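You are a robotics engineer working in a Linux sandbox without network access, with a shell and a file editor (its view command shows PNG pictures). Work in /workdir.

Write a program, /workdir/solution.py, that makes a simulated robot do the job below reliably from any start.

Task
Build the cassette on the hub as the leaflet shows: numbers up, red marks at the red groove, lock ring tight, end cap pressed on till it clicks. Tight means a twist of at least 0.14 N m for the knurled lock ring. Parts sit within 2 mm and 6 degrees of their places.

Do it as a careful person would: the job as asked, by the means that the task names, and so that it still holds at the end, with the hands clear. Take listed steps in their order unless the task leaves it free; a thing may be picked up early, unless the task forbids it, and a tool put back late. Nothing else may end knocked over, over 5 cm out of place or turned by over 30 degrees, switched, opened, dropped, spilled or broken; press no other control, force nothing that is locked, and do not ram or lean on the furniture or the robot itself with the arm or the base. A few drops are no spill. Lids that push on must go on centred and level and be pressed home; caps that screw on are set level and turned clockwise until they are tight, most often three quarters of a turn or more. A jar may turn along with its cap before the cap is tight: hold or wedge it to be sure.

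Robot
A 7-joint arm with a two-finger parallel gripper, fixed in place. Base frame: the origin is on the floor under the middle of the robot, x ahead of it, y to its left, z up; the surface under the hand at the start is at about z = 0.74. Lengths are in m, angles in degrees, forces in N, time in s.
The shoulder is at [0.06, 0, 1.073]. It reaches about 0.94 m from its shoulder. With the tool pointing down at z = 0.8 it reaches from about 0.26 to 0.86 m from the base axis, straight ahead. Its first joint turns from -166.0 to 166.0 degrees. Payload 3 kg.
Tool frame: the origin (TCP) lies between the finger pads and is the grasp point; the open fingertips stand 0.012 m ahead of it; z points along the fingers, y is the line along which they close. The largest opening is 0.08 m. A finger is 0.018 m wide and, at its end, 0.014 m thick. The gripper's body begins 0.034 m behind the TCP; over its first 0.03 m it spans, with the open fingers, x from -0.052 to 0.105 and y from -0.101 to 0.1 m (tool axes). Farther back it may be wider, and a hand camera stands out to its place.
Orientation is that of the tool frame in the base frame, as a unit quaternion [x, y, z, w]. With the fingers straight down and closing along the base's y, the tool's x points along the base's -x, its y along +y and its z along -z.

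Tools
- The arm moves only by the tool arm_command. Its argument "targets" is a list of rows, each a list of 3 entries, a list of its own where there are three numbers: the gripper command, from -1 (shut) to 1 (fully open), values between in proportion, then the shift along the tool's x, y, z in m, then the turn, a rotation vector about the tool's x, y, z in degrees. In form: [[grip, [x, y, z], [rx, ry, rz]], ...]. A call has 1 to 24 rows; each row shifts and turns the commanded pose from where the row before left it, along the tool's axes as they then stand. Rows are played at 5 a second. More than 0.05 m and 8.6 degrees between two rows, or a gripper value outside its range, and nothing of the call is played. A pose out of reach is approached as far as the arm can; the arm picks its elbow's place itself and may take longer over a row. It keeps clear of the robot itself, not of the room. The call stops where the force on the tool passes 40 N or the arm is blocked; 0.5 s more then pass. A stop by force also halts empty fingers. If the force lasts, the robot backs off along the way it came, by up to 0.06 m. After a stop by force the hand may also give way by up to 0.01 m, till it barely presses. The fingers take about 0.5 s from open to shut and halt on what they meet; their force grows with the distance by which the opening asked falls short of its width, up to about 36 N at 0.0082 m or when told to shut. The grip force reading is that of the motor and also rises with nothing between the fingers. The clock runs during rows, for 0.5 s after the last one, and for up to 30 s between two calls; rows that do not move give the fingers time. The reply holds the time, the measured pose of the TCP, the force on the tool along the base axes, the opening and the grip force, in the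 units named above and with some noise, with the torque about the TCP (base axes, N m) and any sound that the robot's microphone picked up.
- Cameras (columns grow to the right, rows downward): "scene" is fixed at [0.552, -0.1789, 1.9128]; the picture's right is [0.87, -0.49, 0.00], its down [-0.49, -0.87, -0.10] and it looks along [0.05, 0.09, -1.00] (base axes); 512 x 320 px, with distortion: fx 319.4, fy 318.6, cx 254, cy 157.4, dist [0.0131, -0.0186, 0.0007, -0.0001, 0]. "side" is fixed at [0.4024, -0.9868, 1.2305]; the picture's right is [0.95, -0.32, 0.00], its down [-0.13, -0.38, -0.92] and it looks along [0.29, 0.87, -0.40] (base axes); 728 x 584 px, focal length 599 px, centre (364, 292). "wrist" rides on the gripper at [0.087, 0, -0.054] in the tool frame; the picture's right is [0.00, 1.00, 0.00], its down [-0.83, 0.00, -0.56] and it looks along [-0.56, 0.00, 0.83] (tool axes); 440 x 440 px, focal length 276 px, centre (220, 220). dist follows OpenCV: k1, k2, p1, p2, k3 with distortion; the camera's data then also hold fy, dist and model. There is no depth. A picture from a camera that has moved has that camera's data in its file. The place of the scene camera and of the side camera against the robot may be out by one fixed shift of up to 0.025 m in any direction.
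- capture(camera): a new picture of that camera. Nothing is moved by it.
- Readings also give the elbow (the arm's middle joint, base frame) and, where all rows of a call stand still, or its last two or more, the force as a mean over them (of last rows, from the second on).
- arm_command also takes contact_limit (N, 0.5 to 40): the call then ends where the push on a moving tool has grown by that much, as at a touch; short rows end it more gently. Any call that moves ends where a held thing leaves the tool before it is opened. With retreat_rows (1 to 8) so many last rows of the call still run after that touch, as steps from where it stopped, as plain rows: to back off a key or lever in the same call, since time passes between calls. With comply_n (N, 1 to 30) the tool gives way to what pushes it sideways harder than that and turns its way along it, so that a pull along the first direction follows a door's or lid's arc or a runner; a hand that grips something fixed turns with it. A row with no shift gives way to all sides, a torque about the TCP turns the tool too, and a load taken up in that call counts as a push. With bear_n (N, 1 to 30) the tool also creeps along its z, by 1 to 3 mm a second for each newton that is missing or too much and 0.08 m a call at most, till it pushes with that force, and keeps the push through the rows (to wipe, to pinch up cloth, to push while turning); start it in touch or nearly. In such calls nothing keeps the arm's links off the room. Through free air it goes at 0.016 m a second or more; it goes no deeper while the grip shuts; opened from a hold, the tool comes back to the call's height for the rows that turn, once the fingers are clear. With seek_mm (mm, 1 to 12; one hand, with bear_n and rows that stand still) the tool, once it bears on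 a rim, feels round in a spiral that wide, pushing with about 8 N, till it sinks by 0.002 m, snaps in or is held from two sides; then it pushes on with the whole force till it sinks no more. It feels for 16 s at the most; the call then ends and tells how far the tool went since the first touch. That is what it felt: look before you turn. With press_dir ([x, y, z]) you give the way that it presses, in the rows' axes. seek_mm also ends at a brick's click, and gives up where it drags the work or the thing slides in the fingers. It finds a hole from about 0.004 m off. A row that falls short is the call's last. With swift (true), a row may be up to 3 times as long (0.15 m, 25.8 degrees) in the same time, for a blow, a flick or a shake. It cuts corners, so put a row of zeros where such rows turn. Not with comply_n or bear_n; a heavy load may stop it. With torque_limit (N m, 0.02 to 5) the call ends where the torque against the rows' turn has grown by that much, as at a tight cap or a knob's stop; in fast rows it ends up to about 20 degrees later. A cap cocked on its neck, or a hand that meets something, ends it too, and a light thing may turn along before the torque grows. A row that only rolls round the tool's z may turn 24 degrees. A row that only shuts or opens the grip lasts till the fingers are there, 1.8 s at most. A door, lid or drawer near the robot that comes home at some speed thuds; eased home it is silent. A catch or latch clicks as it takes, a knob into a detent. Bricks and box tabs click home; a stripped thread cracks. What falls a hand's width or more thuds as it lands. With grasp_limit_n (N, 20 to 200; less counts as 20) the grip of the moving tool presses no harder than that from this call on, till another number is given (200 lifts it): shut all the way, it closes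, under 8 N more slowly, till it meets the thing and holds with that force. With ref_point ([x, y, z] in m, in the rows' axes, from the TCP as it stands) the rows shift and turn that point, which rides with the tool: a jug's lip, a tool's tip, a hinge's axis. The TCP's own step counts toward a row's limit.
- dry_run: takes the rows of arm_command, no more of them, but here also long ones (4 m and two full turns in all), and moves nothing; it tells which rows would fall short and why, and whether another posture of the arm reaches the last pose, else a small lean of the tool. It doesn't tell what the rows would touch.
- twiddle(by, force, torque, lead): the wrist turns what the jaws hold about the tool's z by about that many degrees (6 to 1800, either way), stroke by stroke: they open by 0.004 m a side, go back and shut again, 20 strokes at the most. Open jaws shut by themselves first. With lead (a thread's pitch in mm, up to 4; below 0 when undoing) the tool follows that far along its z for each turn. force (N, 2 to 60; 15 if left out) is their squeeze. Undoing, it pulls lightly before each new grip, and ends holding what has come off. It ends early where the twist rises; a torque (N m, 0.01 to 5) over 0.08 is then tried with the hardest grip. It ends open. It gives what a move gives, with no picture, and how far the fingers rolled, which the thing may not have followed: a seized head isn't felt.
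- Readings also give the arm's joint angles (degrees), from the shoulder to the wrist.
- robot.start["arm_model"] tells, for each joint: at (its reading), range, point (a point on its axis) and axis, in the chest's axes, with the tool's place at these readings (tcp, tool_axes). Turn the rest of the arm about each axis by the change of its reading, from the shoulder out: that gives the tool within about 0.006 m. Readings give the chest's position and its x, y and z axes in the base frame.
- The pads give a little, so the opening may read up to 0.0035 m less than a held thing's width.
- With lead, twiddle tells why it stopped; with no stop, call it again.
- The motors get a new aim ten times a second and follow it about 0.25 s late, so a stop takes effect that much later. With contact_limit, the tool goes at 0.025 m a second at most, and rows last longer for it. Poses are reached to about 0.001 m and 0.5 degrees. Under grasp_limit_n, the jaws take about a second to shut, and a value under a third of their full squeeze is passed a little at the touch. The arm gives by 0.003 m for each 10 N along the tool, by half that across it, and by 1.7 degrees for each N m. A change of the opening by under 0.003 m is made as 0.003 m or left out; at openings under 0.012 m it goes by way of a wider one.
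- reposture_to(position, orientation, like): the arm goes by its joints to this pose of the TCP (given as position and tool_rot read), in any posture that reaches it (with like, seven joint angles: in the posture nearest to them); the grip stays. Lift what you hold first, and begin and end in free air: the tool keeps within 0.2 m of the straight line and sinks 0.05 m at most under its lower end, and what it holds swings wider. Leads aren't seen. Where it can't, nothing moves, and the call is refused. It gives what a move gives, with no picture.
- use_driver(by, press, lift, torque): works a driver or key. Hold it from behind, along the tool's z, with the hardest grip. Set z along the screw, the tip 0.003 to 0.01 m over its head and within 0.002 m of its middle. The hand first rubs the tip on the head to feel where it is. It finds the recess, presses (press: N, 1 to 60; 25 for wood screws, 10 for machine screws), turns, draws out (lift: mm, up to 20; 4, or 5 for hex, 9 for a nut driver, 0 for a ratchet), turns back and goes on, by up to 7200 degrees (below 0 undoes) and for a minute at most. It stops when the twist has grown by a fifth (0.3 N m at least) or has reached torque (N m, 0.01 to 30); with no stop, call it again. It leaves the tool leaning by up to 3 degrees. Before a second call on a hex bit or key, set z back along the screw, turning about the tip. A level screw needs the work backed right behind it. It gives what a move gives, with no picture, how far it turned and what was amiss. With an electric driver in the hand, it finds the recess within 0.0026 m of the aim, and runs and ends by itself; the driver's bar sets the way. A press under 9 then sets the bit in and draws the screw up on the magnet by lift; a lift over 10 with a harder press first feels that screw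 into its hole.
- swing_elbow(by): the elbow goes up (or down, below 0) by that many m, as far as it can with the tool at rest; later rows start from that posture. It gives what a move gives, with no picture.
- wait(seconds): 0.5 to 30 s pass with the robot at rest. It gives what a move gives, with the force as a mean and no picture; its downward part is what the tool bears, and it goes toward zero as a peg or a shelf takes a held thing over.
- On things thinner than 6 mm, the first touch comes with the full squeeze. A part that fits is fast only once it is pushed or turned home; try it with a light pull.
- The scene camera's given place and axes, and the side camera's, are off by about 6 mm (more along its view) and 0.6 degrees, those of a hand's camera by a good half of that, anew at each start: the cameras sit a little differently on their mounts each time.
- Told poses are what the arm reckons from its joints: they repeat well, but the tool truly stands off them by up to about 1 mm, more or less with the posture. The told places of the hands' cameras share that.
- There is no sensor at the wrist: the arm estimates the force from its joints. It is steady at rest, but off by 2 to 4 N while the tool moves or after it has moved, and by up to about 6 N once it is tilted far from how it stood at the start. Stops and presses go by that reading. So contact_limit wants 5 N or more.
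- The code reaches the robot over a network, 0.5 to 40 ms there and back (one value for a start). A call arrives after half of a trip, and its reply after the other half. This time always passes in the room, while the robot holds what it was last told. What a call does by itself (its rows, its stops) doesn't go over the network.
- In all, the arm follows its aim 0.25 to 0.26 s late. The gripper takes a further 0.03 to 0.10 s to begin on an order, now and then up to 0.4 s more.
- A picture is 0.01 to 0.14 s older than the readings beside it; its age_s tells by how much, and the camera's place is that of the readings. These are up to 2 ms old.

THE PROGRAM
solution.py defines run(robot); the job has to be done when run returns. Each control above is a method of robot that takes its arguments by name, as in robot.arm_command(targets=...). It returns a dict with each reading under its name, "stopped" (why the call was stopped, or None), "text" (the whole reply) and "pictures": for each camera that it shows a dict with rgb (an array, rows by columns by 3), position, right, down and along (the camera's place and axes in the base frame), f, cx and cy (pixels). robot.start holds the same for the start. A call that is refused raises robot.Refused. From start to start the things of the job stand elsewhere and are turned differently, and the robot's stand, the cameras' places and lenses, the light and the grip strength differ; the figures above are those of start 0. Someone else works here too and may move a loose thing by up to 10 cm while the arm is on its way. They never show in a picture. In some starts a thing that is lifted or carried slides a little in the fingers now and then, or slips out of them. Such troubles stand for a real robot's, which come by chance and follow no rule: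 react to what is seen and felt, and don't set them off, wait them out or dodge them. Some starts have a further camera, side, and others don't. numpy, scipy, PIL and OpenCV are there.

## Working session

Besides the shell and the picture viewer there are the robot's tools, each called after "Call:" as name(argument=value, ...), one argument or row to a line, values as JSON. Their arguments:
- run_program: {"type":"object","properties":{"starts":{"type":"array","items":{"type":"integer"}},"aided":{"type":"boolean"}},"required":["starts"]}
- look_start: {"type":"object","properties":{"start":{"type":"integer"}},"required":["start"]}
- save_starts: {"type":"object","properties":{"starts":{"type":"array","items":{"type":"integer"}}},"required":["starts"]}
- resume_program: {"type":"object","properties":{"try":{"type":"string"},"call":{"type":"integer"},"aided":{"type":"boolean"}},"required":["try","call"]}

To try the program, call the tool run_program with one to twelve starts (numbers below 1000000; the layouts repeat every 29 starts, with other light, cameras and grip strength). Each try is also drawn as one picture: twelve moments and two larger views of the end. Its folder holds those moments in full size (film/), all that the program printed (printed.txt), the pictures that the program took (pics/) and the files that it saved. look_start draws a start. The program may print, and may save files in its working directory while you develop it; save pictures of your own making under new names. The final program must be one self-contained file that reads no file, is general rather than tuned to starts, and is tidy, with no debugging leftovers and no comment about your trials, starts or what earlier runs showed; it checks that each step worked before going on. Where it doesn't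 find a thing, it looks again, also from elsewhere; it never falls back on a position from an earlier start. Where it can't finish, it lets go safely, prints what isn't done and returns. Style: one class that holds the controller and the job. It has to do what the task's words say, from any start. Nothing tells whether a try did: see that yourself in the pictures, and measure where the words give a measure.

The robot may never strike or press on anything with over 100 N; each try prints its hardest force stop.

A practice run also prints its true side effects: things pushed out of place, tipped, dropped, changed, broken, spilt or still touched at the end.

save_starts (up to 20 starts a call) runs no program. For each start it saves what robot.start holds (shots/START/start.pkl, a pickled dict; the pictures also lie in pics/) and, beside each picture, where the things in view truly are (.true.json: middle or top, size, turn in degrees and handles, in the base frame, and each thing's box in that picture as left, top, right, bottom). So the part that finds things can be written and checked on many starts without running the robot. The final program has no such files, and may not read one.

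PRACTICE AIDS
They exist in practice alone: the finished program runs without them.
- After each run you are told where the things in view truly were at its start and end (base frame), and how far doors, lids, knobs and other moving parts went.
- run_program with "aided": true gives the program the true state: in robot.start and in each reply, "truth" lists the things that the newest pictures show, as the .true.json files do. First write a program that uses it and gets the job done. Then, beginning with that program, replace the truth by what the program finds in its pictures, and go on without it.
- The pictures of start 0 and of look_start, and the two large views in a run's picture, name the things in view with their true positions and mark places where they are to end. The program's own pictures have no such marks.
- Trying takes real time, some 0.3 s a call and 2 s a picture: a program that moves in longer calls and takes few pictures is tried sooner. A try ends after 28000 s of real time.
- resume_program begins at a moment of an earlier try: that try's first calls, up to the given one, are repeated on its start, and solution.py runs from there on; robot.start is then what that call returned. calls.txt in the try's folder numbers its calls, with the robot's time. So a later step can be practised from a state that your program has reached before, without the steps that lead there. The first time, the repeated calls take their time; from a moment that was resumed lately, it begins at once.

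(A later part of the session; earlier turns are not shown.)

```bash
cd /workdir && cat src/g_job.py | head -520
```

```text
# ---------------------------------------------------------------- the controller and the job

TRAVEL = HUB_RIM + 90   # height of the fingers on the way between places

# Rounds of views over the table: azimuth, distance from the shoulder, the hand's yaw against the azimuth, its pitch.
SURVEYS = [[(azimuth, 570, 0, 18) for azimuth in (28, -8, -42)],
           [(azimuth, 640, 180, 30) for azimuth in (-40, -8, 24)],
           [(azimuth, 480, 0, 25) for azimuth in (50, 12, -26, -62)]]


class CassetteBuilder:
    """Drives the arm through the leaflet's steps and checks each of them in the wrist camera."""

    def __init__(self, robot):
        self.robot = robot
        start, model = robot.start, robot.start['arm_model']
        chest = pose_of(np.transpose(start['chest axes']), 1000 * np.array(start['chest position']))
        self.arm = Record(at=np.array(model['at']), range=np.array(model['range']),
                          axes=[chest[:3, :3] @ axis / norm(axis) for axis in model['axis']],
                          points=apply(chest, 1000 * np.array(model['point'])),
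                          tool=chest @ pose_of(np.transpose(model['tool_axes']), 1000 * np.array(model['tcp'])))
        self.steps = leaflet()
        self.done = 0               # steps finished
        self.rounds = 0             # rounds of views taken
        self.mount = CAMERA_MOUNT
        self.hub = self.table_hue = None
        self.sightings, self.pegs = [], []
        self.load = None            # what is in the fingers: the part, its pose in the tool, where it was taken
        self.last_at = None         # where the part of this step was when the hand last had or missed it
        self.clicks = 0
        self.read(start)
        self.aim = self.tool        # the commanded pose, from which rows count
        self.asked = 80.0           # the commanded opening

    # ------------------------------------------------------------ controller

    def read(self, reply):
        self.reply = reply
        self.tool = pose_of(Rotation.from_quat(reply['tool_rot']).as_matrix(), 1000 * np.array(reply['position']))
        self.opening = 1000 * reply['opening']
        self.clicks += 'snap' in str(reply.get('heard'))
        if reply.get('stopped'): print('    STOP', reply['stopped'][:75], self.tool[:3, 3].round(1), reply['ft_force'])  #D
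        if reply.get('heard'): print('    HEARD', reply['heard'])  #D
        if self.load:
            self.last_at = (self.tool @ self.load.pose)[:3, 3]
            if self.opening < self.load.part.squeeze + 2:
                print('    LOST', self.load.part.name, self.last_at.round())  #D
                self.load = None

    def play(self, rows, **limits):
        grip = float(np.clip(self.asked / 40 - 1, -1, 1))
        self.read(self.robot.arm_command(targets=[[grip, *row] for row in rows], **limits))
        if self.reply['stopped']:
            self.aim = self.tool
        return not self.reply['stopped']

    def move(self, *goals, step=40.0, step_angle=8.0, **limits):
        """Goes straight from goal to goal; tells whether it got there, with what it held."""
        rows, aims, load = [], [self.aim], self.load
        for goal in goals:
            for pose in between(aims[-1], goal, step, step_angle):
                change = inv(aims[-1]) @ pose
                way, swing = change[:3, 3].round(1), turn_vector(change).round(1)
                rows.append([(way / 1000).tolist(), swing.tolist()])
                aims.append(aims[-1] @ shift(*way) @ turn(swing))
        self.aim = aims[-1]
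        arrived = all(self.play(rows[i:i + 24], **limits) for i in range(0, len(rows), 24))
        if self.load is not load:
            return False
        return arrived or 'left the tool' in self.reply['stopped'] and self.move(goals[-1], step=step, **limits)

    def rise(self, by, **how):
        return self.move(shift(z=by) @ self.aim, **how)

    def jaws(self, opening):
        self.load = None
        if opening != self.asked:
            self.asked = opening
            self.play([[[0, 0, 0], [0, 0, 0]]] * 3)

    def hop(self, goal, joints):
        try:
            self.read(self.robot.reposture_to(position=(goal[:3, 3] / 1000).tolist(), like=joints.tolist(),
                                              orientation=Rotation.from_matrix(goal[:3, :3]).as_quat().tolist()))
        except self.robot.Refused as e:
            print('    REFUSED', e, np.round(self.reply['joint angles']), joints.round())  #D
            return False
        self.aim = self.tool if self.reply['stopped'] else goal
        return not self.reply['stopped']

    def travel(self, goal):
        """Goes up to the travelling height and over to the goal, or to above it; tells whether it got there."""
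        load, goal = self.load, at_height(goal, max(goal[2, 3], TRAVEL))
        joints = posture(self.arm, goal)[1]
        if joints is None: print('    no posture')  #D
        if joints is None or self.aim[2, 3] < TRAVEL - 5 and not self.move(at_height(self.aim, TRAVEL), step=25):
            return False
        for most in (60, 30, 20):
            start = np.array(self.reply['joint angles'])
            hops = 1 + int(abs(joints - start)[1:6].max() / most)
            for between_joints in np.linspace(start, joints, hops + 1)[1:-1]:
                via = forward(self.arm, between_joints)[0]
                if self.load is load:
                    self.hop(at_height(via, max(via[2, 3], TRAVEL + 50)), between_joints)
            if self.load is load and self.hop(goal, joints):
                return self.load is load
        return False

    def strain(self, tool):
        return posture(self.arm, tool)[0]

    def azimuth(self, place):
        return heading(place - self.arm.points[0])

    def from_hub(self, place):
        return norm(place[:2] - self.hub[:2, 3])

    def obstacles(self, pegs):
        """The hub with what is on it, the loose parts and these pegs, as upright cylinders."""
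        on_hub = HUB_BULK + [(part.radius, top) for part, top in self.steps[:self.done]]
        return np.array([(*self.hub[:2, 3], radius, self.hub[2, 3] + top) for radius, top in on_hub]
                        + [(*seen.pose[:2, 3], seen.part.radius, seen.pose[2, 3]) for seen in self.sightings]
                        + [(*peg, radius, top) for peg in pegs for radius, top in ((21, ON_PEG - 2), (16, ON_PEG))])

    # ------------------------------------------------------------ looking

    def shoot(self):
        return self.robot.capture(camera='wrist')['pictures']['wrist'], self.tool, self.opening

    def look(self):
        return make_picture(*self.shoot(), self.mount)

    def view_of(self, place, distance, yaw, pitch):
        """The tool pose that has the place in the middle of the picture."""
        return shift(*place) @ pose_of((hand(yaw, pitch) @ self.mount)[:3, :3]) @ shift(z=-distance) @ inv(self.mount)

    def look_at(self, place, distance, side=None):
        """A picture of a place from above it, or from a little to one side; as near as the arm can get."""
        self.jaws(80)
        aside = np.eye(4) if side is None else shift(*apply(turn(Z, side), (0.32 * distance, 0, 0)))
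        outward = self.azimuth(place)
        for farther in (1, 1.4, 2):
            for yaw, pitch in ((outward, 25), (outward, 10), (outward + 180, 30), (outward, -15)):
                tool = aside @ self.view_of(place, distance * farther, yaw, pitch)
                bulk = apply(tool, np.vstack([HAND_BODY, fingers(80)]))
                if ((self.hub is None or clearance(bulk, self.obstacles(self.pegs)) > 8)
                        and self.strain(tool) < 3 and self.travel(tool) and self.move(tool)):
                    return self.look()
        return self.look()

    def tour(self):
        """Shots of the table from the next round of viewpoints."""
        self.jaws(80)
        shots = []
        for azimuth, out, yaw, pitch in SURVEYS[self.rounds % len(SURVEYS)]:
            place = self.arm.points[0] * [1, 1, 0] + apply(turn(Z, azimuth), (out, 0, ON_PEG))
            if self.travel(self.view_of(place, 420, azimuth + yaw, pitch)):
                shots.append(self.shoot())
        self.rounds += 1
        return shots

    def take_stock(self, pictures):
        """Notes where the parts that are still wanted lie as they were laid out."""
        wanted = {part.name: part for part, _ in self.steps[self.done:]}.values()
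        found = [seen for picture in pictures for part in wanted
                 for seen in find(picture, part, middle_of(picture, part.lies_at), 360)]
        self.sightings = sort_out([seen for seen in found if self.from_hub(seen.pose[:3, 3]) > 40])
        self.pegs += [seen.pose[:2, 3] for seen in self.sightings if seen.part.lies_at >= ON_PEG
                      and all(norm(seen.pose[:2, 3] - peg) > 40 for peg in self.pegs)]
        print('  stock', [(s.part.name[:3], *s.pose[:2, 3].round().astype(int).tolist(), round(float(s.score), 2)) for s in self.sightings])  #D

    def get_bearings(self):
        """Calibrates the camera on the fingers, then finds the hub and the parts."""
        shots = []
        for _ in SURVEYS:
            shots += self.tour()
            narrow = []
            for opening in (45, 12):
                self.jaws(opening)
                narrow.append(self.shoot())
            self.mount, score = calibrate([make_picture(*shot) for shot in shots[-3:] + narrow])
            print('cal', (inv(CAMERA_MOUNT) @ self.mount)[:3, 3].round(2), turn_vector(inv(CAMERA_MOUNT) @ self.mount).round(2), round(score, 2))  #D
            pictures = [make_picture(*shot, self.mount) for shot in shots]
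            hubs = sort_out([seen for each in pictures for seen in find(each, HUB, middle_of(each, HUB_RIM), 240)])
            if score > 0.6 and any(self.measure_hub(seen.pose) for seen in hubs[:2]):
                self.table_hue = np.median([hue_of(picture.tones[:300]) for picture in pictures], (0, 1, 2))
                return self.take_stock(pictures)
        raise RuntimeError('the hub was not found')

    def measure_hub(self, hub):
        """Sets the hub's pose from views all round it and one that faces its groove; tells whether it is the hub."""
        def view(side):
            picture = self.look_at(hub[:3, 3], 140, side)
            return picture, hub_in(picture, hub, reach=6)

        views = [view(side) for side in (70, 180, 290)]
        groove, _ = max((groove_angle(*each) for each in views), key=lambda found: found[1])
        views.append(view(groove))
        hub = level(np.mean([pose[:3, 3] for _, pose in views], 0))
        outlines = [(picture, hub_outline(picture, hub)) for picture, _ in views]
        hub = fit(outlines, hub, (3, 3, 3, 0.01, 0.01, 0.01), (2, 1.5, 1))
        groove, red = groove_angle(views[-1][0], hub_in(views[-1][0], hub))
        print('hub', hub[:3, 3].round(2), 'groove %.1f red %.2f' % (groove % 360, red), [round(float(agreement(*view, hub)), 2) for view in outlines])  #D
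        if red > 0.1 and np.mean([agreement(*each, hub) for each in outlines]) > 0.5:
            self.hub = level(hub[:3, 3], groove)
        return self.hub is not None

    def inspect(self, part, places):
        """A close look from two sides: the part as it lies near one of these places over each other, or None."""
        middle = np.mean(places, 0)
        sides = self.azimuth(middle) + np.array([115, -115])
        if 20 < self.from_hub(middle) < 150:
            sides = heading(middle - self.hub[:3, 3]) + np.array([50, -50])
        pictures = [self.look_at(middle, 160, side) for side in sides]
        pose = max((settle(pictures, part, place) for place in places), key=lambda each: match(pictures, part, each))
        score, coloured = match(pictures, part, pose), any(has_colour(each, part, pose) for each in pictures)
        print('    INSPECT', middle.round(), '->', pose[:3, 3].round(1), 'lean %.0f sc %.2f' % (lean(pose), score), coloured)  #D
        if score < part.least or not coloured or self.is_noted(pictures[0], pose):
            return None
        if lean(pose) < 2:
            pose = level(pose[:3, 3], heading(pose[:3, 0]))
        return Record(part=part, pose=pose, score=score, picture=pictures[0])

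    def is_noted(self, picture, pose):
        """Whether what shows at this pose is one of the parts that still wait for their turn."""
        return any(norm(on_plane(picture, project(picture, pose[:3, 3]), seen.pose[2, 3]) - seen.pose[:3, 3]) < 4
                   for seen in self.sightings)

    def pick_out(self, part, picture, place):
        """Follows up the likeliest signs of a fallen part in a picture from above a place."""
        lying = [level((*place[:2], z + part.thickness)) for z in (TABLE, BOARD, ON_PEG - 2)]
        rough = hunches(picture, part, lying, 340, 30)
        rough += hunches(picture, part, tilted(part, (*place[:2], BOARD + 8)), 60, 4)
        if self.done and self.from_hub(place) < 200:
            on_stack = self.hub @ shift(z=self.steps[self.done - 1][1] + part.thickness + 2)
            rough += hunches(picture, part, [on_stack], 80, 4)
        rough = sort_out([Record(part=part, pose=pose, score=match([picture], part, pose)) for pose in rough
                          if has_colour(picture, part, pose) and not self.is_noted(picture, pose)], 8)
        print('    hunches', [(*s.pose[:3, 3].round().astype(int).tolist(), round(float(s.score), 2)) for s in rough[:5]])  #D
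        for hunch in rough[:2]:
            seen = hunch.score > part.least - 0.15 and self.inspect(part, [hunch.pose[:3, 3]])
            if seen:
                return Record(**{**vars(seen), 'picture': picture})
        return None

    def search(self, part, place):
        """Looks for a part that fell or was moved: on the hub if it was near there, and round the place."""
        if self.from_hub(place) < 45 and place[2] > HUB_RIM - 50:
            heights = np.arange(max(part.thickness, 3), self.steps[self.done][1] - 3, -15)
            seen = self.inspect(part, [self.hub[:3, 3] + Z * z for z in heights] or [place])
            if seen:
                return seen
        for side in (None, 110, 250):
            seen = self.pick_out(part, self.look_at(np.r_[place[:2], BOARD], 350, side), place)
            if seen:
                return seen
        return None

    def noted(self, part):
        """Takes the best sighting of the part off the list."""
        index = next((index for index, seen in enumerate(self.sightings) if seen.part is part), None)
        return None if index is None else self.sightings.pop(index)

    def locate(self, part):
        """The part: where it was last, or where it was noted, or wherever more rounds over the table show it."""
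        seen = self.last_at is not None and self.search(part, self.last_at) or self.noted(part)
        for _ in SURVEYS:
            if not seen:
                pictures = [make_picture(*shot, self.mount) for shot in self.tour()]
                self.take_stock(pictures)
                seen = self.noted(part)
                for picture in pictures:
                    seen = seen or self.pick_out(part, picture, middle_of(picture, BOARD)[:3, 3])
        if not seen:
            raise RuntimeError(f'the {part.name} was not found')
        self.last_at = seen.pose[:3, 3]
        return seen

    # ------------------------------------------------------------ taking things

    def choose_grip(self, seen, misses):
        """The grip that leaves the hand most room and the arm at ease, and is least like those that missed."""
        part, pose = seen.part, seen.pose
        others = [peg for peg in self.pegs if norm(peg - pose[:2, 3]) > 2 or lean(pose) > 3]
        underside = apply(pose, circle(part.radius - 2, -part.thickness)[:, :3])[:, 2].min()
        floor = BOARD if len(others) < len(self.pegs) else underside
        obstacles = self.obstacles(others)
        ground = np.vstack([obstacles, [(*peg, 60, BOARD) for peg in self.pegs] + [(0, 0, np.inf, TABLE)]])
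        grips, costs = part.grips + part.second_grips, []
        for index, grip in enumerate(grips):
            tool = pose @ grip
            tips = apply(tool, fingers(part.opening, part.width)) + Z * 1.5
            room, finger_room = clearance(apply(tool, HAND_BODY), ground), clearance(tips, obstacles)
            cost = 2 * max(0, 1 - room / 25) ** 2 + 2 * max(0, 1 - finger_room / 3) + lean(tool @ turn(X, 180)) / 100
            cost += 1.5 * (index >= len(part.grips)) + sum(2 * (norm(turn_vector(inv(tool) @ miss)) < 25) for miss in misses)
            if underside < TABLE + 4:
                prints = box((-12, 12), (part.width / 2 + 9, part.opening / 2 + 20), (12, 12))
                prints = apply(tool, np.vstack([prints, prints * [1, -1, 1]])) * [1, 1, 0] + Z * (TABLE + 5)
                cost += (2 if part.pinched else 8) * (1 - bare(seen.picture, prints, self.table_hue).mean())
            costs.append(cost if room > 3 and finger_room > 0 and tips[:, 2].min() > floor else np.inf)
        best, least = None, np.inf
        for index in np.argsort(costs):
            cost, tool = costs[index], pose @ grips[index]
            for each in [tool, at_height(tool, TRAVEL)] + [self.hub @ grips[index]] * (2 if part.teeth else 0):
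                cost += self.strain(each) / 2 if cost < least - 0.01 else np.inf
            if cost < least:
                best, least = grips[index], cost
        if best is None: print('  NOGRIP', part.name, np.isfinite(costs).sum())  #D
        if best is not None: print('  grip %s cost %.2f #%d/%d room %.0f %.1f yaw %.0f pitch %.0f' % (part.name, least, [g is best for g in grips].index(True), len(part.grips), clearance(apply(pose @ best, HAND_BODY), ground), clearance(apply(pose @ best, fingers(part.opening, part.width)) + Z * 1.5, obstacles), heading(-(seen.pose @ best)[:3, 0]), lean(best @ turn(X, 180))))  #D
        return best

    def home_in(self, seen, grip):
        """Brings the open fingers down to just over the part; gives its exact pose, or None if it is not there."""
        part, pose = seen.part, seen.pose
        if not (self.travel(pose @ grip) and self.move(shift(z=30) @ pose @ grip, step=30)):
            return None
        picture = self.look()
        found = find(picture, part, pose, 15)
        if not found:
            print('    not at hover')  #D
            return None
        off = heading((inv(pose) @ found[0].pose)[:3, 0])
        if part.teeth and abs(off) > 12:
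            print('    mark differs')  #D
            return None
        tilt = 2 if lean(pose) > 1 else 0.01
        pose = found[0].pose @ turn(Z, -off if part.round else -60 * round(off / 60))
        pose = refine([picture], part, pose, (2, 2, 2, tilt, tilt, 2))
        dip = -apply(grip, [LOW_CORNER, LOW_CORNER * [-1, 1, 1]])[:, 2].min()
        self.move(shift(z=dip + 5) @ pose @ grip, step=15)
        picture = self.look()
        first = pose  #D
        pose = refine([picture], part, pose, (2, 2, 1, tilt, tilt, 2))
        print('    hover', pose[:3, 3].round(1), 'd', (pose - seen.pose)[:3, 3].round(1), (pose - first)[:3, 3].round(1), 'lean %.1f sc %.2f %.2f' % (lean(pose), found[0].score, match([picture], part, pose)))  #D
        return pose if match([picture], part, pose) > part.least else None

    def land(self, goal, slack):
        """Lowers the open fingers to the goal, again and with a corrected aim until they stand within the slack."""
        aim, over = goal, self.aim[2, 3] - goal[2, 3]
        for attempt in range(7):
            self.move(aim, step=2, contact_limit=9)
            off = apply(self.tool, LOW_CORNER) - apply(goal, LOW_CORNER)
            print('    down', apply(turn(Z, -heading(-goal[:3, 0])), off).round(1), 'F', self.reply['ft_force'])  #D
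            if norm(off[:2]) < slack * (1 + attempt / 8) and (off[2] < 1.8 or attempt) or attempt == 6:
                return
            aim = shift(*-0.6 * off[:2]) @ aim
            self.move(shift(z=over - 2) @ aim, step=4)

    def take(self, seen, misses):
        """Grips the part and lifts it; tells whether it is in the fingers."""
        part, grip = seen.part, self.choose_grip(seen, misses)
        if grip is None:
            return False
        self.jaws(part.opening)
        pose = self.home_in(seen, grip)
        if pose is None:
            return False
        self.land(pose @ grip, part.slack)
        if part.slide:
            self.move(shift(*apply(turn(Z, heading(-self.aim[:3, 0])), part.slide)) @ self.aim, step=0.5)
        if part.round:
            pose = pose @ turn(Z, heading(grip[:3, 1]) - 90)
        origin, expected = self.tool, inv(self.tool) @ pose
        self.jaws(part.squeeze)
        print('    op %.1f' % self.opening, self.reply['finger_force'])  #D
        if abs(self.opening - part.width) < 2.5:
            self.load = Record(part=part, pose=expected, origin=origin)
            if (self.rise(8, step=2) and self.rise(25, step=15) and self.in_hand(self.look())
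                    and lean(inv(expected) @ self.load.pose) < 18):
                return True
        print('    take failed op %.1f' % self.opening)  #D
        misses.append(origin)
        self.put_back(part)
        return False

    def set_down(self, goal):
        """Lowers what is held to the goal, or until it touches, and lets go."""
        part = self.load.part
        if (norm((goal - self.aim)[:2, 3]) < 5 or self.travel(goal)) and self.move(shift(z=12) @ goal, step=25):
            self.move(goal, step=2, contact_limit=6)
        self.jaws(part.opening)

    def put_back(self, part):
        """Returns a part that is still in the fingers to where it was taken from."""
        if self.load:
            print('    PUTBACK')  #D
            self.set_down(shift(z=0.5) @ self.load.origin)
        self.jaws(part.opening)
        self.rise(25, step=10)

    def in_hand(self, picture):
        """Finds the held part in a picture, wherever it has slid; tells whether it shows."""
        if not self.load:
            return False
        part, pose, pivot = self.load.part, picture.tool @ self.load.pose, picture.tool @ shift(*LOW_CORNER)
        play, most = ((3, 1, 3, 0.5, 4, 1), 24) if part.round else ((3, 3, 3, 4, 4, 3), 36)
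        slides = [pivot @ shift(x, 0, z) @ turn(Y, swing) @ inv(pivot) @ pose
                  for x in range(-6, 7) for z in range(-6, 9, 2) for swing in range(-most, most + 1, 2)]
        poses = [refine([picture], part, pose, play, (5, 4, 3, 2, 1.5)),
                 refine([picture], part, best_pose(picture, edges_of(part, pose, picture), slides), play)]
        scores = [match([picture], part, each) for each in poses]
        p = poses[int(scores[1] > scores[0] + 0.04)]  #D
        print('    held', (inv(pose) @ p)[:3, 3].round(1), turn_vector(inv(pose) @ p).round(1), 'sc', np.round(scores, 2), 'op %.1f' % self.opening)  #D
        self.load.pose = inv(picture.tool) @ poses[int(scores[1] > scores[0] + 0.04)]
        return max(scores) > 0.3

    # ------------------------------------------------------------ making room

    def free_spot(self, seen):
        """The nearest place on bare table where the hand can take the part from above, past the finished stack."""
        patch = np.vstack([circle(radius, 0, 24)[:, :3] for radius in (5, 22, 38, 54)])
        spots = around(at_height(seen.pose, TABLE), 200, 20)[:, :3, 3]
        for spot in sorted(spots, key=lambda spot: norm(spot - seen.pose[:3, 3])):
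            itself = norm((spot + patch - seen.pose[:3, 3])[:, :2], axis=1) < seen.part.radius + 12
            if (self.from_hub(spot) > 160 and 300 < norm(spot[:2] - self.arm.points[0, :2]) < 720
                    and all(norm(spot[:2] - other.pose[:2, 3]) > 75 for other in self.sightings)
                    and (bare(seen.picture, spot + patch, self.table_hue) | itself).all()):
                return spot
        return None

    def set_aside(self, spot):
        """Stands what is held level on a spot of the table, turned as suits the hand and the arm."""
        def cost(tool):
            room = clearance(apply(tool, HAND_BODY), self.obstacles(self.pegs))
            return self.strain(tool) + self.strain(at_height(tool, TRAVEL)) + max(0, 15 - room)

        place = spot + Z * (self.load.part.thickness - 0.5)
        self.set_down(min((level(place, yaw) @ inv(self.load.pose) for yaw in range(0, 360, 20)), key=cost))

    def look_again(self, part):
        """Has the lock ring or end cap looked for afresh, as they stand loose on the table."""
        seen = self.noted(part)
        self.last_at = None if seen is None else seen.pose[:3, 3]

    def make_room(self, part):
        """Moves the lock ring or end cap away from the hub, where the stack would keep the hand from it."""
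        self.look_again(part)
        misses = []
        for _ in range(6):
            seen = self.locate(part)
            spot = self.free_spot(seen) if self.from_hub(seen.pose[:3, 3]) < 140 else None
            if spot is None:
                self.sightings.append(seen)
                break
            if self.take(seen, misses):
                print('    spot', spot.round())  #D
                self.set_aside(spot)
        self.last_at = None

    # ------------------------------------------------------------ the stack

    def best_turn(self):
        """How to turn the held part on the hub: its mark to the groove, or else as suits the arm."""
        part = self.load.part
        turns = [turn(Z, angle) for angle in range(0, 360, 360 if part.teeth else 60 if part is GUARD else 30)]
        return min(turns, key=lambda each: self.strain(self.hub @ each @ inv(self.load.pose)))

    def thread_on(self):
        """Brings the held part down over the splines until they guide it; tells whether it is on them."""
        load, hub, twist, bias = self.load, self.hub, self.best_turn(), np.zeros(2)
        part = load.part
        side = heading(-(twist @ inv(load.pose))[:3, 0] if part.pinched else (twist @ inv(load.pose))[:3, 1])
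        extra = max(part.thickness - 1.8, 0) if part.teeth else 0

        def tool(height, off=0.0, tilt=0.0):
            entry = turn(Z, side) @ shift(off, 0, height) @ turn(Y, tilt) @ turn(Z, -side)
            return shift(*bias) @ hub @ entry @ twist @ inv(load.pose)

        def sight():
            nonlocal hub
            picture = self.look()
            if not self.in_hand(picture):
                return False
            hub = hub_in(picture, hub, picture.tool @ load.pose)
            r = inv(hub) @ picture.tool @ load.pose @ inv(twist)  #D
            print('    sight', r[:3, 3].round(1), turn_vector(r).round(1), 'hub', (hub - self.hub)[:2, 3].round(1), 'q %.2f' % agreement(picture, hub_outline(picture, hub, picture.tool @ load.pose), hub), 'e', (self.tool - self.aim)[:3, 3].round(1), 'F', self.reply['ft_force'])  #D
            return True

        if not (self.travel(tool(0)) and self.move(tool(part.thickness + 24), step=20) and sight()):
            return False
        for attempt in range(6):
            self.move(tool(extra + 6), step=5, contact_limit=12)
            if not sight():
                return False
            if part is GUARD:
                return self.move(tool(-33), step=5) and sight() and self.move(tool(-39), step=1)
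            # The low side of the tilted bore dips outside the rim and is drawn against it; then the part is levelled.
            dip = extra - 0.4 - 0.3 * min(attempt, 2)
            self.move(tool(extra + 5, 1.2, 5.5), tool(dip + 2.2, 1.2, 5.5), tool(dip + 2, -0.9, 5.5),
                      tool(dip - 0.5, -0.7), tool(1.0 if extra else -2.2, -0.2), step=1, step_angle=1.5)
            if not sight():
                return False
            off = (self.tool @ load.pose - hub)[:3, 3]
            if off[2] + 0.29 * lean(self.tool @ load.pose) < extra + 0.8:
                return True
            print('    BLOCKED', apply(turn(Z, -side) @ inv(level((0, 0, 0), heading(hub[:3, 0]))), off).round(1))  #D
            bias = np.clip(bias - 0.6 * off[:2], -1, 1)
        return False

    def is_seated(self, part, top, guided=True):
        """Whether the part shows on its seat; one that was not guided there has to show so from two sides."""
        if self.from_hub(self.last_at) > 45:
            return False
        if guided and shows_seated(self.look(), part, self.hub, top):
            return True
        pictures = [self.look_at(self.hub[:3, 3], 140, self.azimuth(self.hub[:3, 3]) + side) for side in (110, 180, 250)]
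        return sum(shows_seated(picture, part, self.hub, top) for picture in pictures) >= (1 if guided else 2)

    def is_jammed(self, seen):
        """Whether a sprocket has gone on the splines askew."""
        off = inv(self.hub) @ seen.pose
        return seen.part.teeth and norm(off[:2, 3]) < 2 and off[2, 3] < -0.5 and abs(heading(off[:3, 0])) < 4

    def push_level(self, seen):
        """Presses lightly on the high side of a sprocket on the splines, so that it slides down."""
        part, high = seen.part, heading(-seen.pose[:3, 2])
        grip = leaning_grips([high - heading(seen.pose[:3, 0])], part.radius - 8, 0)[0]
        self.jaws(0)
```

```bash
cd /workdir && sed -n 520,660p src/g_job.py; cat src/e_find.py
```

```text
        self.jaws(0)
        print('    PUSH', seen.pose[:3, 3].round(1), lean(seen.pose))  #D
        if self.travel(seen.pose @ grip) and self.move(shift(z=8) @ seen.pose @ grip, step=20):
            self.move(level(seen.pose[:3, 3] - Z, heading(seen.pose[:3, 0])) @ grip, step=1.5, contact_limit=10)
        self.move(at_height(self.aim, self.hub[2, 3] + 30), step=10)

    def stack(self, part, top):
        """Puts the guard, the shim, a spacer or a sprocket on the hub."""
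        misses = []
        for _ in range(8):
            seen, guided = self.locate(part), False
            if self.is_jammed(seen):
                self.push_level(seen)
            elif not self.take(seen, misses):
                continue
            elif guided := self.thread_on():
                self.jaws(part.opening)
                self.move(at_height(self.aim, self.hub[2, 3] + 30), step=10)
            else:
                print('    NOTON op %.1f' % self.opening)  #D
                self.put_back(part)
            if self.is_seated(part, top, guided):
                return
        raise RuntimeError(f'the {part.name} did not go on')

    # ------------------------------------------------------------ lock ring and end cap

    def over_axle(self):
        """Holds the lock ring or end cap upright over the axle; gives the pose that it has there at the rim's height."""
        load, axis = self.load, level(self.hub[:3, 3], self.azimuth(self.hub[:3, 3]) + 45)
        hover = shift(z=load.part.thickness + 38)
        if norm((axis @ inv(load.pose) - self.aim)[:2, 3]) > 10 and not self.travel(axis @ inv(load.pose)):
            return None
        picture = self.move(hover @ axis @ inv(load.pose), step=20) and self.look()
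        if not (picture and self.in_hand(picture)):
            return None
        if load.part is LOCK_RING:
            axis = hub_in(picture, axis)
        else:
            top = shift(z=self.steps[self.done - 1][1])
            ring = best_pose(picture, LOCK_RING.outline, around(axis @ top, 1.8, 0.3))
            axis = fit([(picture, LOCK_RING.outline)], ring, (2, 2, 0.05, 0.01, 0.01, 0.01), (1.5, 1)) @ inv(top)
        print('    axis', (axis - self.hub)[:2, 3].round(1))  #D
        return axis if self.move(hover @ axis @ inv(load.pose), step=3, step_angle=3) else None

    def tighten(self, axis, top):
        """Turns the lock ring clockwise until the twist has twice risen to well over what is asked."""
        tight = 0
        for turns in range(14):
            self.move(shift(z=max(top + 0.5, LOCK_RING.thickness - 1 - turns)) @ axis @ LOCK_RING.grips[0], step=2)
            self.read(self.robot.twiddle(by=360, lead=1.0, torque=0.25, force=20))
            self.aim, self.asked = self.tool, self.opening
            print('    tw', (self.tool - axis @ LOCK_RING.grips[0])[:3, 3].round(1), self.reply.get('fingers rolled'))  #D
            tight = tight + 1 if 'torque asked' in (self.reply['stopped'] or '') else 0
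            if tight == 2:
                break
        self.jaws(60)
        self.rise(35, step=15)
        return tight == 2

    def screw_on(self, part, top):
        """Sets the lock ring level on its thread and turns it until it is tight."""
        self.look_again(part)
        misses = []
        for _ in range(6):
            if not self.take(self.locate(part), misses):
                continue
            axis = self.over_axle()
            if axis is None or not self.move(shift(z=part.thickness + 4) @ axis @ inv(self.load.pose), step=5):
                self.put_back(part)
                continue
            self.move(shift(z=part.thickness) @ axis @ inv(self.load.pose), step=1)
            print('    ring at', (self.last_at - axis[:3, 3]).round(1), self.reply['ft_force'])  #D
            self.jaws(part.opening)
            if self.tighten(axis, top) and self.is_seated(part, top):
                return
        raise RuntimeError('the lock ring is not tight')

    def push_home(self, axis, top):
        """Presses the held end cap down the axle; tells whether it clicked."""
        load, clicks = self.load, self.clicks
        self.move(shift(z=top + 15) @ axis @ inv(load.pose), step=5)
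        for height in np.arange(top + 13, top - 10, -1.5):
            clicked = self.clicks > clicks
            if not (self.load and self.move(shift(z=height) @ axis @ inv(load.pose), step=1)):
                break
            if clicked or self.reply['ft_force'][2] > 32:
                break
        print('    cap', (self.tool @ load.pose - axis)[:3, 3].round(1), round(height, 1), self.reply['ft_force'], self.clicks > clicks)  #D
        self.move(self.tool)
        return self.clicks > clicks

    def press_on(self, part, top):
        """Presses the end cap on the axle until it clicks."""
        self.look_again(part)
        misses = []
        for _ in range(6):
            if not (self.load or self.take(self.locate(part), misses)):
                continue
            axis = self.over_axle()
            if axis is None:
                self.put_back(part)
            elif self.push_home(axis, top):
                self.jaws(part.opening + 10)
                self.rise(30, step=15)
                if self.is_seated(part, top):
                    return
        raise RuntimeError('the end cap did not click on')

    # ------------------------------------------------------------ the whole job

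    def build(self):
        try:
            self.get_bearings()
            for part in (LOCK_RING, END_CAP):
                self.make_room(part)
            for part, top in self.steps:
                print('*', part.name, self.reply['clock'])  #D
                action = self.screw_on if part is LOCK_RING else self.press_on if part is END_CAP else self.stack
                action(part, top)
                self.done, self.last_at = self.done + 1, None
        except (RuntimeError, self.robot.Refused) as trouble:
            print(f'Stopped: {trouble}. Not done:', ', '.join(part.name for part, _ in self.steps[self.done:]))
            if self.load:
                self.put_back(self.load.part)
        else:
            print('The cassette is built: lock ring tight, end cap clicked on.')
        self.move(at_height(self.aim, max(self.aim[2, 3], TRAVEL + 40)))


def run(robot):
    CassetteBuilder(robot).build()


# ---------------------------------------------------------------- finding things

def calibrate(pictures):
    """The camera's true mount, from where the fingers show in pictures with different openings."""
    views = [(Record(**{**vars(p), 'camera': CAMERA_MOUNT, 'free': np.pad(p.free[6:-6, 6:-6] | 1, 6)}),
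              fingers_outline(p.opening)) for p in pictures]
    tries = CAMERA_MOUNT @ np.concatenate([around(shift(z=z), 10, 0.8) for z in range(-20, 21, 2)]) @ inv(CAMERA_MOUNT)
    scores = np.mean([agreements(picture, outline, tries) for picture, outline in views], 0)
    fingers = fit(views, tries[scores.argmax()], (5, 5, 5, 0.1, 0.1, 0.1))
    return inv(fingers) @ CAMERA_MOUNT, np.mean([agreement(*view, fingers) for view in views])


def edges_of(part, pose, picture):
    """The outline that a part shows in a picture."""
    if part.tube is None:
        return part.outline
    return tube_outline(*part.tube, apply(inv(pose), picture.camera[:3, 3]))


def refine(pictures, part, pose, play, windows=(3, 2, 1.5)):
    return fit([(picture, edges_of(part, pose, picture)) for picture in pictures], pose, play, windows)


def match(pictures, part, pose):
    return np.mean([agreement(picture, edges_of(part, pose, picture), pose) for picture in pictures])


def candidates(picture, part, plane, reach, count, finest=0.8):
    """(score, pose) where the part's rim matches best on a pose's xy plane, within reach of its origin."""
    scale = max(0.8, finest, (picture.camera - plane)[2, 3] / picture.focal * 0.8)
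    steps = np.arange(-reach - part.radius, reach + part.radius, scale)
    grid = np.dstack(np.broadcast_arrays(steps[None], steps[:, None], 0))
    pixels = project(picture, apply(plane, grid))
    grain = grain_of(sample(picture.tones, pixels)) * in_sight(picture, pixels)[..., None]
    half = int(part.radius / scale) + 2
    yaws = np.arange(8) * 45 / part.teeth if part.teeth else [0]
    scores = []
    for yaw in yaws:
        rim = turned(part.rim, [yaw])
        column, row = (rim[:, :2] / scale + half).round().astype(int).T
        kernel = np.zeros((2 * half + 1, 2 * half + 1, 2), np.float32)
        np.add.at(kernel, (row, column), np.stack([rim[:, 4] ** 2 - rim[:, 3] ** 2, -2 * rim[:, 3] * rim[:, 4]], 1))
        scores.append(sum(cv2.filter2D(grain[..., i], -1, kernel[..., i], borderType=cv2.BORDER_CONSTANT)
                          for i in (0, 1)) / len(rim))
    best = np.max(scores, 0) * (norm(grid, axis=2) < reach)
    peaks = np.argwhere((best == cv2.dilate(best, np.ones((11, 11)))) & (best > 0.12))
    peaks = sorted(map(tuple, peaks), key=lambda peak: -best[peak])[:count]
    return [(best[peak], plane @ level(grid[peak], yaws[np.argmax([score[peak] for score in scores])]))
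            for peak in peaks]


def turn_to_mark(picture, part, pose):
    """Among the turns that map the rim onto itself, the one that also fits the spokes and the red mark."""
    angles = np.arange(part.teeth) * 360 / part.teeth if part.teeth else np.arange(0, 60, 1.5)
    poses = np.array([pose @ turn(Z, angle) for angle in angles])
    scores = agreement(picture, part.outline, poses)
    if part.teeth:
        spot = [[r, y, 0] for r in (19.3, 20.3) for y in (-0.5, 0.5)]
        scores += 3 * np.array([redness(tones_at(picture, each, spot)).mean() for each in poses])
    return poses[scores.argmax()]


def has_colour(picture, part, pose, shown=slice(None)):
    if part is HUB:
        return np.mean(blueness(tones_at(picture, pose, circle(42, TABLE + 8 - HUB_RIM)[:, :3])) > 0.04) > 0.45
    band, inside, outside = (np.median(tones_at(picture, pose, circle(radius)[shown, :3]), 0)
                             for radius in (part.band, part.band - 7, part.radius + 4))
    return part.colour(band, max(inside.mean(), outside.mean(), 0.78 * picture.white))


def find(picture, part, plane, reach):
    """Every sighting of the part lying on a pose's xy plane, within reach of its origin; the best first."""
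    found = []
    for _, pose in candidates(picture, part, plane, reach, part.count * 2 + 4):
        pose = fit([(picture, part.rim)], pose, (3, 3, 1, 0.01, 0.01, 3), (2, 1.5))
        if not part.round:
            pose = turn_to_mark(picture, part, pose)
        pose = refine([picture], part, pose, (2, 2, 1, 0.01, 0.01, 2), (1.5,))
        score = match([picture], part, pose)
        if score > part.least and has_colour(picture, part, pose):
            found.append(Record(part=part, pose=pose, score=score, picture=picture))
    return sorted(found, key=lambda seen: -seen.score)


def tilted(part, place):
    """Planes through a place at the tilts that a fallen part may have; closer together for a large part."""
    step = min(9, 430 / part.radius)
    return [shift(*place) @ turn((i, j, 0), step) for i in range(-6, 7) for j in range(-6, 7)
            if np.hypot(i, j) * step < 41]


def hunches(picture, part, planes, reach, count):
    """Rough poses that a fallen part may have on or near the planes, the likeliest first."""
    poses, pixels = [], []
    found = [each for plane in planes for each in candidates(picture, part, plane, reach, count)]
    for score, pose in sorted(found, key=lambda each: -each[0]):
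        pixel = project(picture, pose[:3, 3])
        if score > (0.36 if part.round else 0.3) and all(norm(pixel - other) > 7 for other in pixels):
            poses.append(fit([(picture, part.rim)], pose, (3, 3, 5, 8, 8, 3)))
            pixels.append(pixel)
    return poses[:count]


def settle(pictures, part, place):
    """The part's pose near a place, at any tilt, from close pictures taken from different sides."""
    poses, play = [], (3, 3, 4, 8, 8, 3)
    for picture in pictures:
        ray = (place - picture.camera[:3, 3]) / (place - picture.camera[:3, 3])[2]
        found = [each for z in (-7, 7) for plane in tilted(part, place + ray * z)
                 for each in candidates(picture, part, plane, 14, 1, part.radius / 42)]
        for _, pose in sorted(found, key=lambda each: -each[0])[:4]:
            pose = fit([(picture, part.rim)], pose, play, (4, 3, 2))
            pose = refine([picture], part, pose if part.round else turn_to_mark(picture, part, pose), play)
            poses.append(refine(pictures, part, pose, play, (5, 4, 3, 2, 1.5)))
    return max(poses, key=lambda pose: match(pictures, part, pose), default=level(place))


def sort_out(sightings, apart=22):
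    """Gives each place to the part that matches it best, the best first."""
    kept = []
    for seen in sorted(sightings, key=lambda seen: -seen.score - 0.3 * (not seen.part.round)):
        if all(norm(seen.pose[:2, 3] - other.pose[:2, 3]) > apart for other in kept):
            kept.append(seen)
    return kept


def hub_in(picture, hub, part=None, reach=1.8):
    """The hub as this picture places it: the arm's own errors differ a little from posture to posture."""
    hub = best_pose(picture, hub_outline(picture, hub, part), around(hub, reach, 0.3))
    return fit([(picture, hub_outline(picture, hub, part))], hub, (2, 2, 0.05, 0.01, 0.01, 0.01), (1.5, 1, 1))


def shows_seated(picture, part, hub, top):
    """Whether the part shows level and centred on the hub, at the height of its seat."""
    seat = (hub_in(picture, hub) if top < 0 else hub) @ shift(z=top)
    eye, outline = apply(inv(seat), picture.camera[:3, 3]), edges_of(part, seat, picture)
    shown = slice(None)
    if top < 0 and part.round:
        shown = past_body(circle(part.band), eye, -top)
        if shown.sum() < 16:
            return False
        outline = outline[past_body(outline, eye, -top) & (norm(outline[:, :2], axis=1) > part.band)]
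    tries = [around(seat @ turn(Z, angle), 1.2, 0.3) for angle in (range(0, 60, 2) if part is GUARD else [0])]
    pose = fit([(picture, outline)], best_pose(picture, outline, tries), (1.5, 1.5, 1 if part.round else 4, 0.5, 0.5, 2))
    off, score = (inv(seat) @ pose)[:3, 3], agreement(picture, outline, pose)
    print('    seat', off.round(1), turn_vector(inv(seat) @ pose).round(1), 'sc %.2f' % score, has_colour(picture, part, pose, shown))  #D
    centred = norm(off[:2]) < (1.6 if top < 1 else 2.6) and abs(off[2]) < 2.2
    return score > (0.42 if part.round else 0.36) and centred and has_colour(picture, part, pose, shown)


def groove_angle(picture, hub):
    """The heading of the red groove on the side of the splined body that faces the camera, and how red it is."""
    angles = heading(picture.camera[:3, 3] - hub[:3, 3]) + np.arange(-70, 70.1, 0.5)
    wall = np.array([circle(16.3, z, angles=angles)[:, :3] for z in np.arange(-30, -4)]) + hub[:3, 3]
    red = np.median(redness(sample(picture.tones, project(picture, wall))), 0)
    groove = (red > (red.max() + np.median(red)) / 2) & (abs(angles - angles[red.argmax()]) < 30)
    return angles[groove].mean(), red.max() - np.median(red)


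def hue_of(tones):
    return tones / (tones.mean(-1, keepdims=True) + 1e-3)


def bare(picture, points, table_hue):
    """Which of the points show as bare table."""
    pixels = project(picture, points)
    return (norm(hue_of(sample(picture.tones, pixels)) - table_hue, axis=-1) < 0.11) & in_sight(picture, pixels)
```

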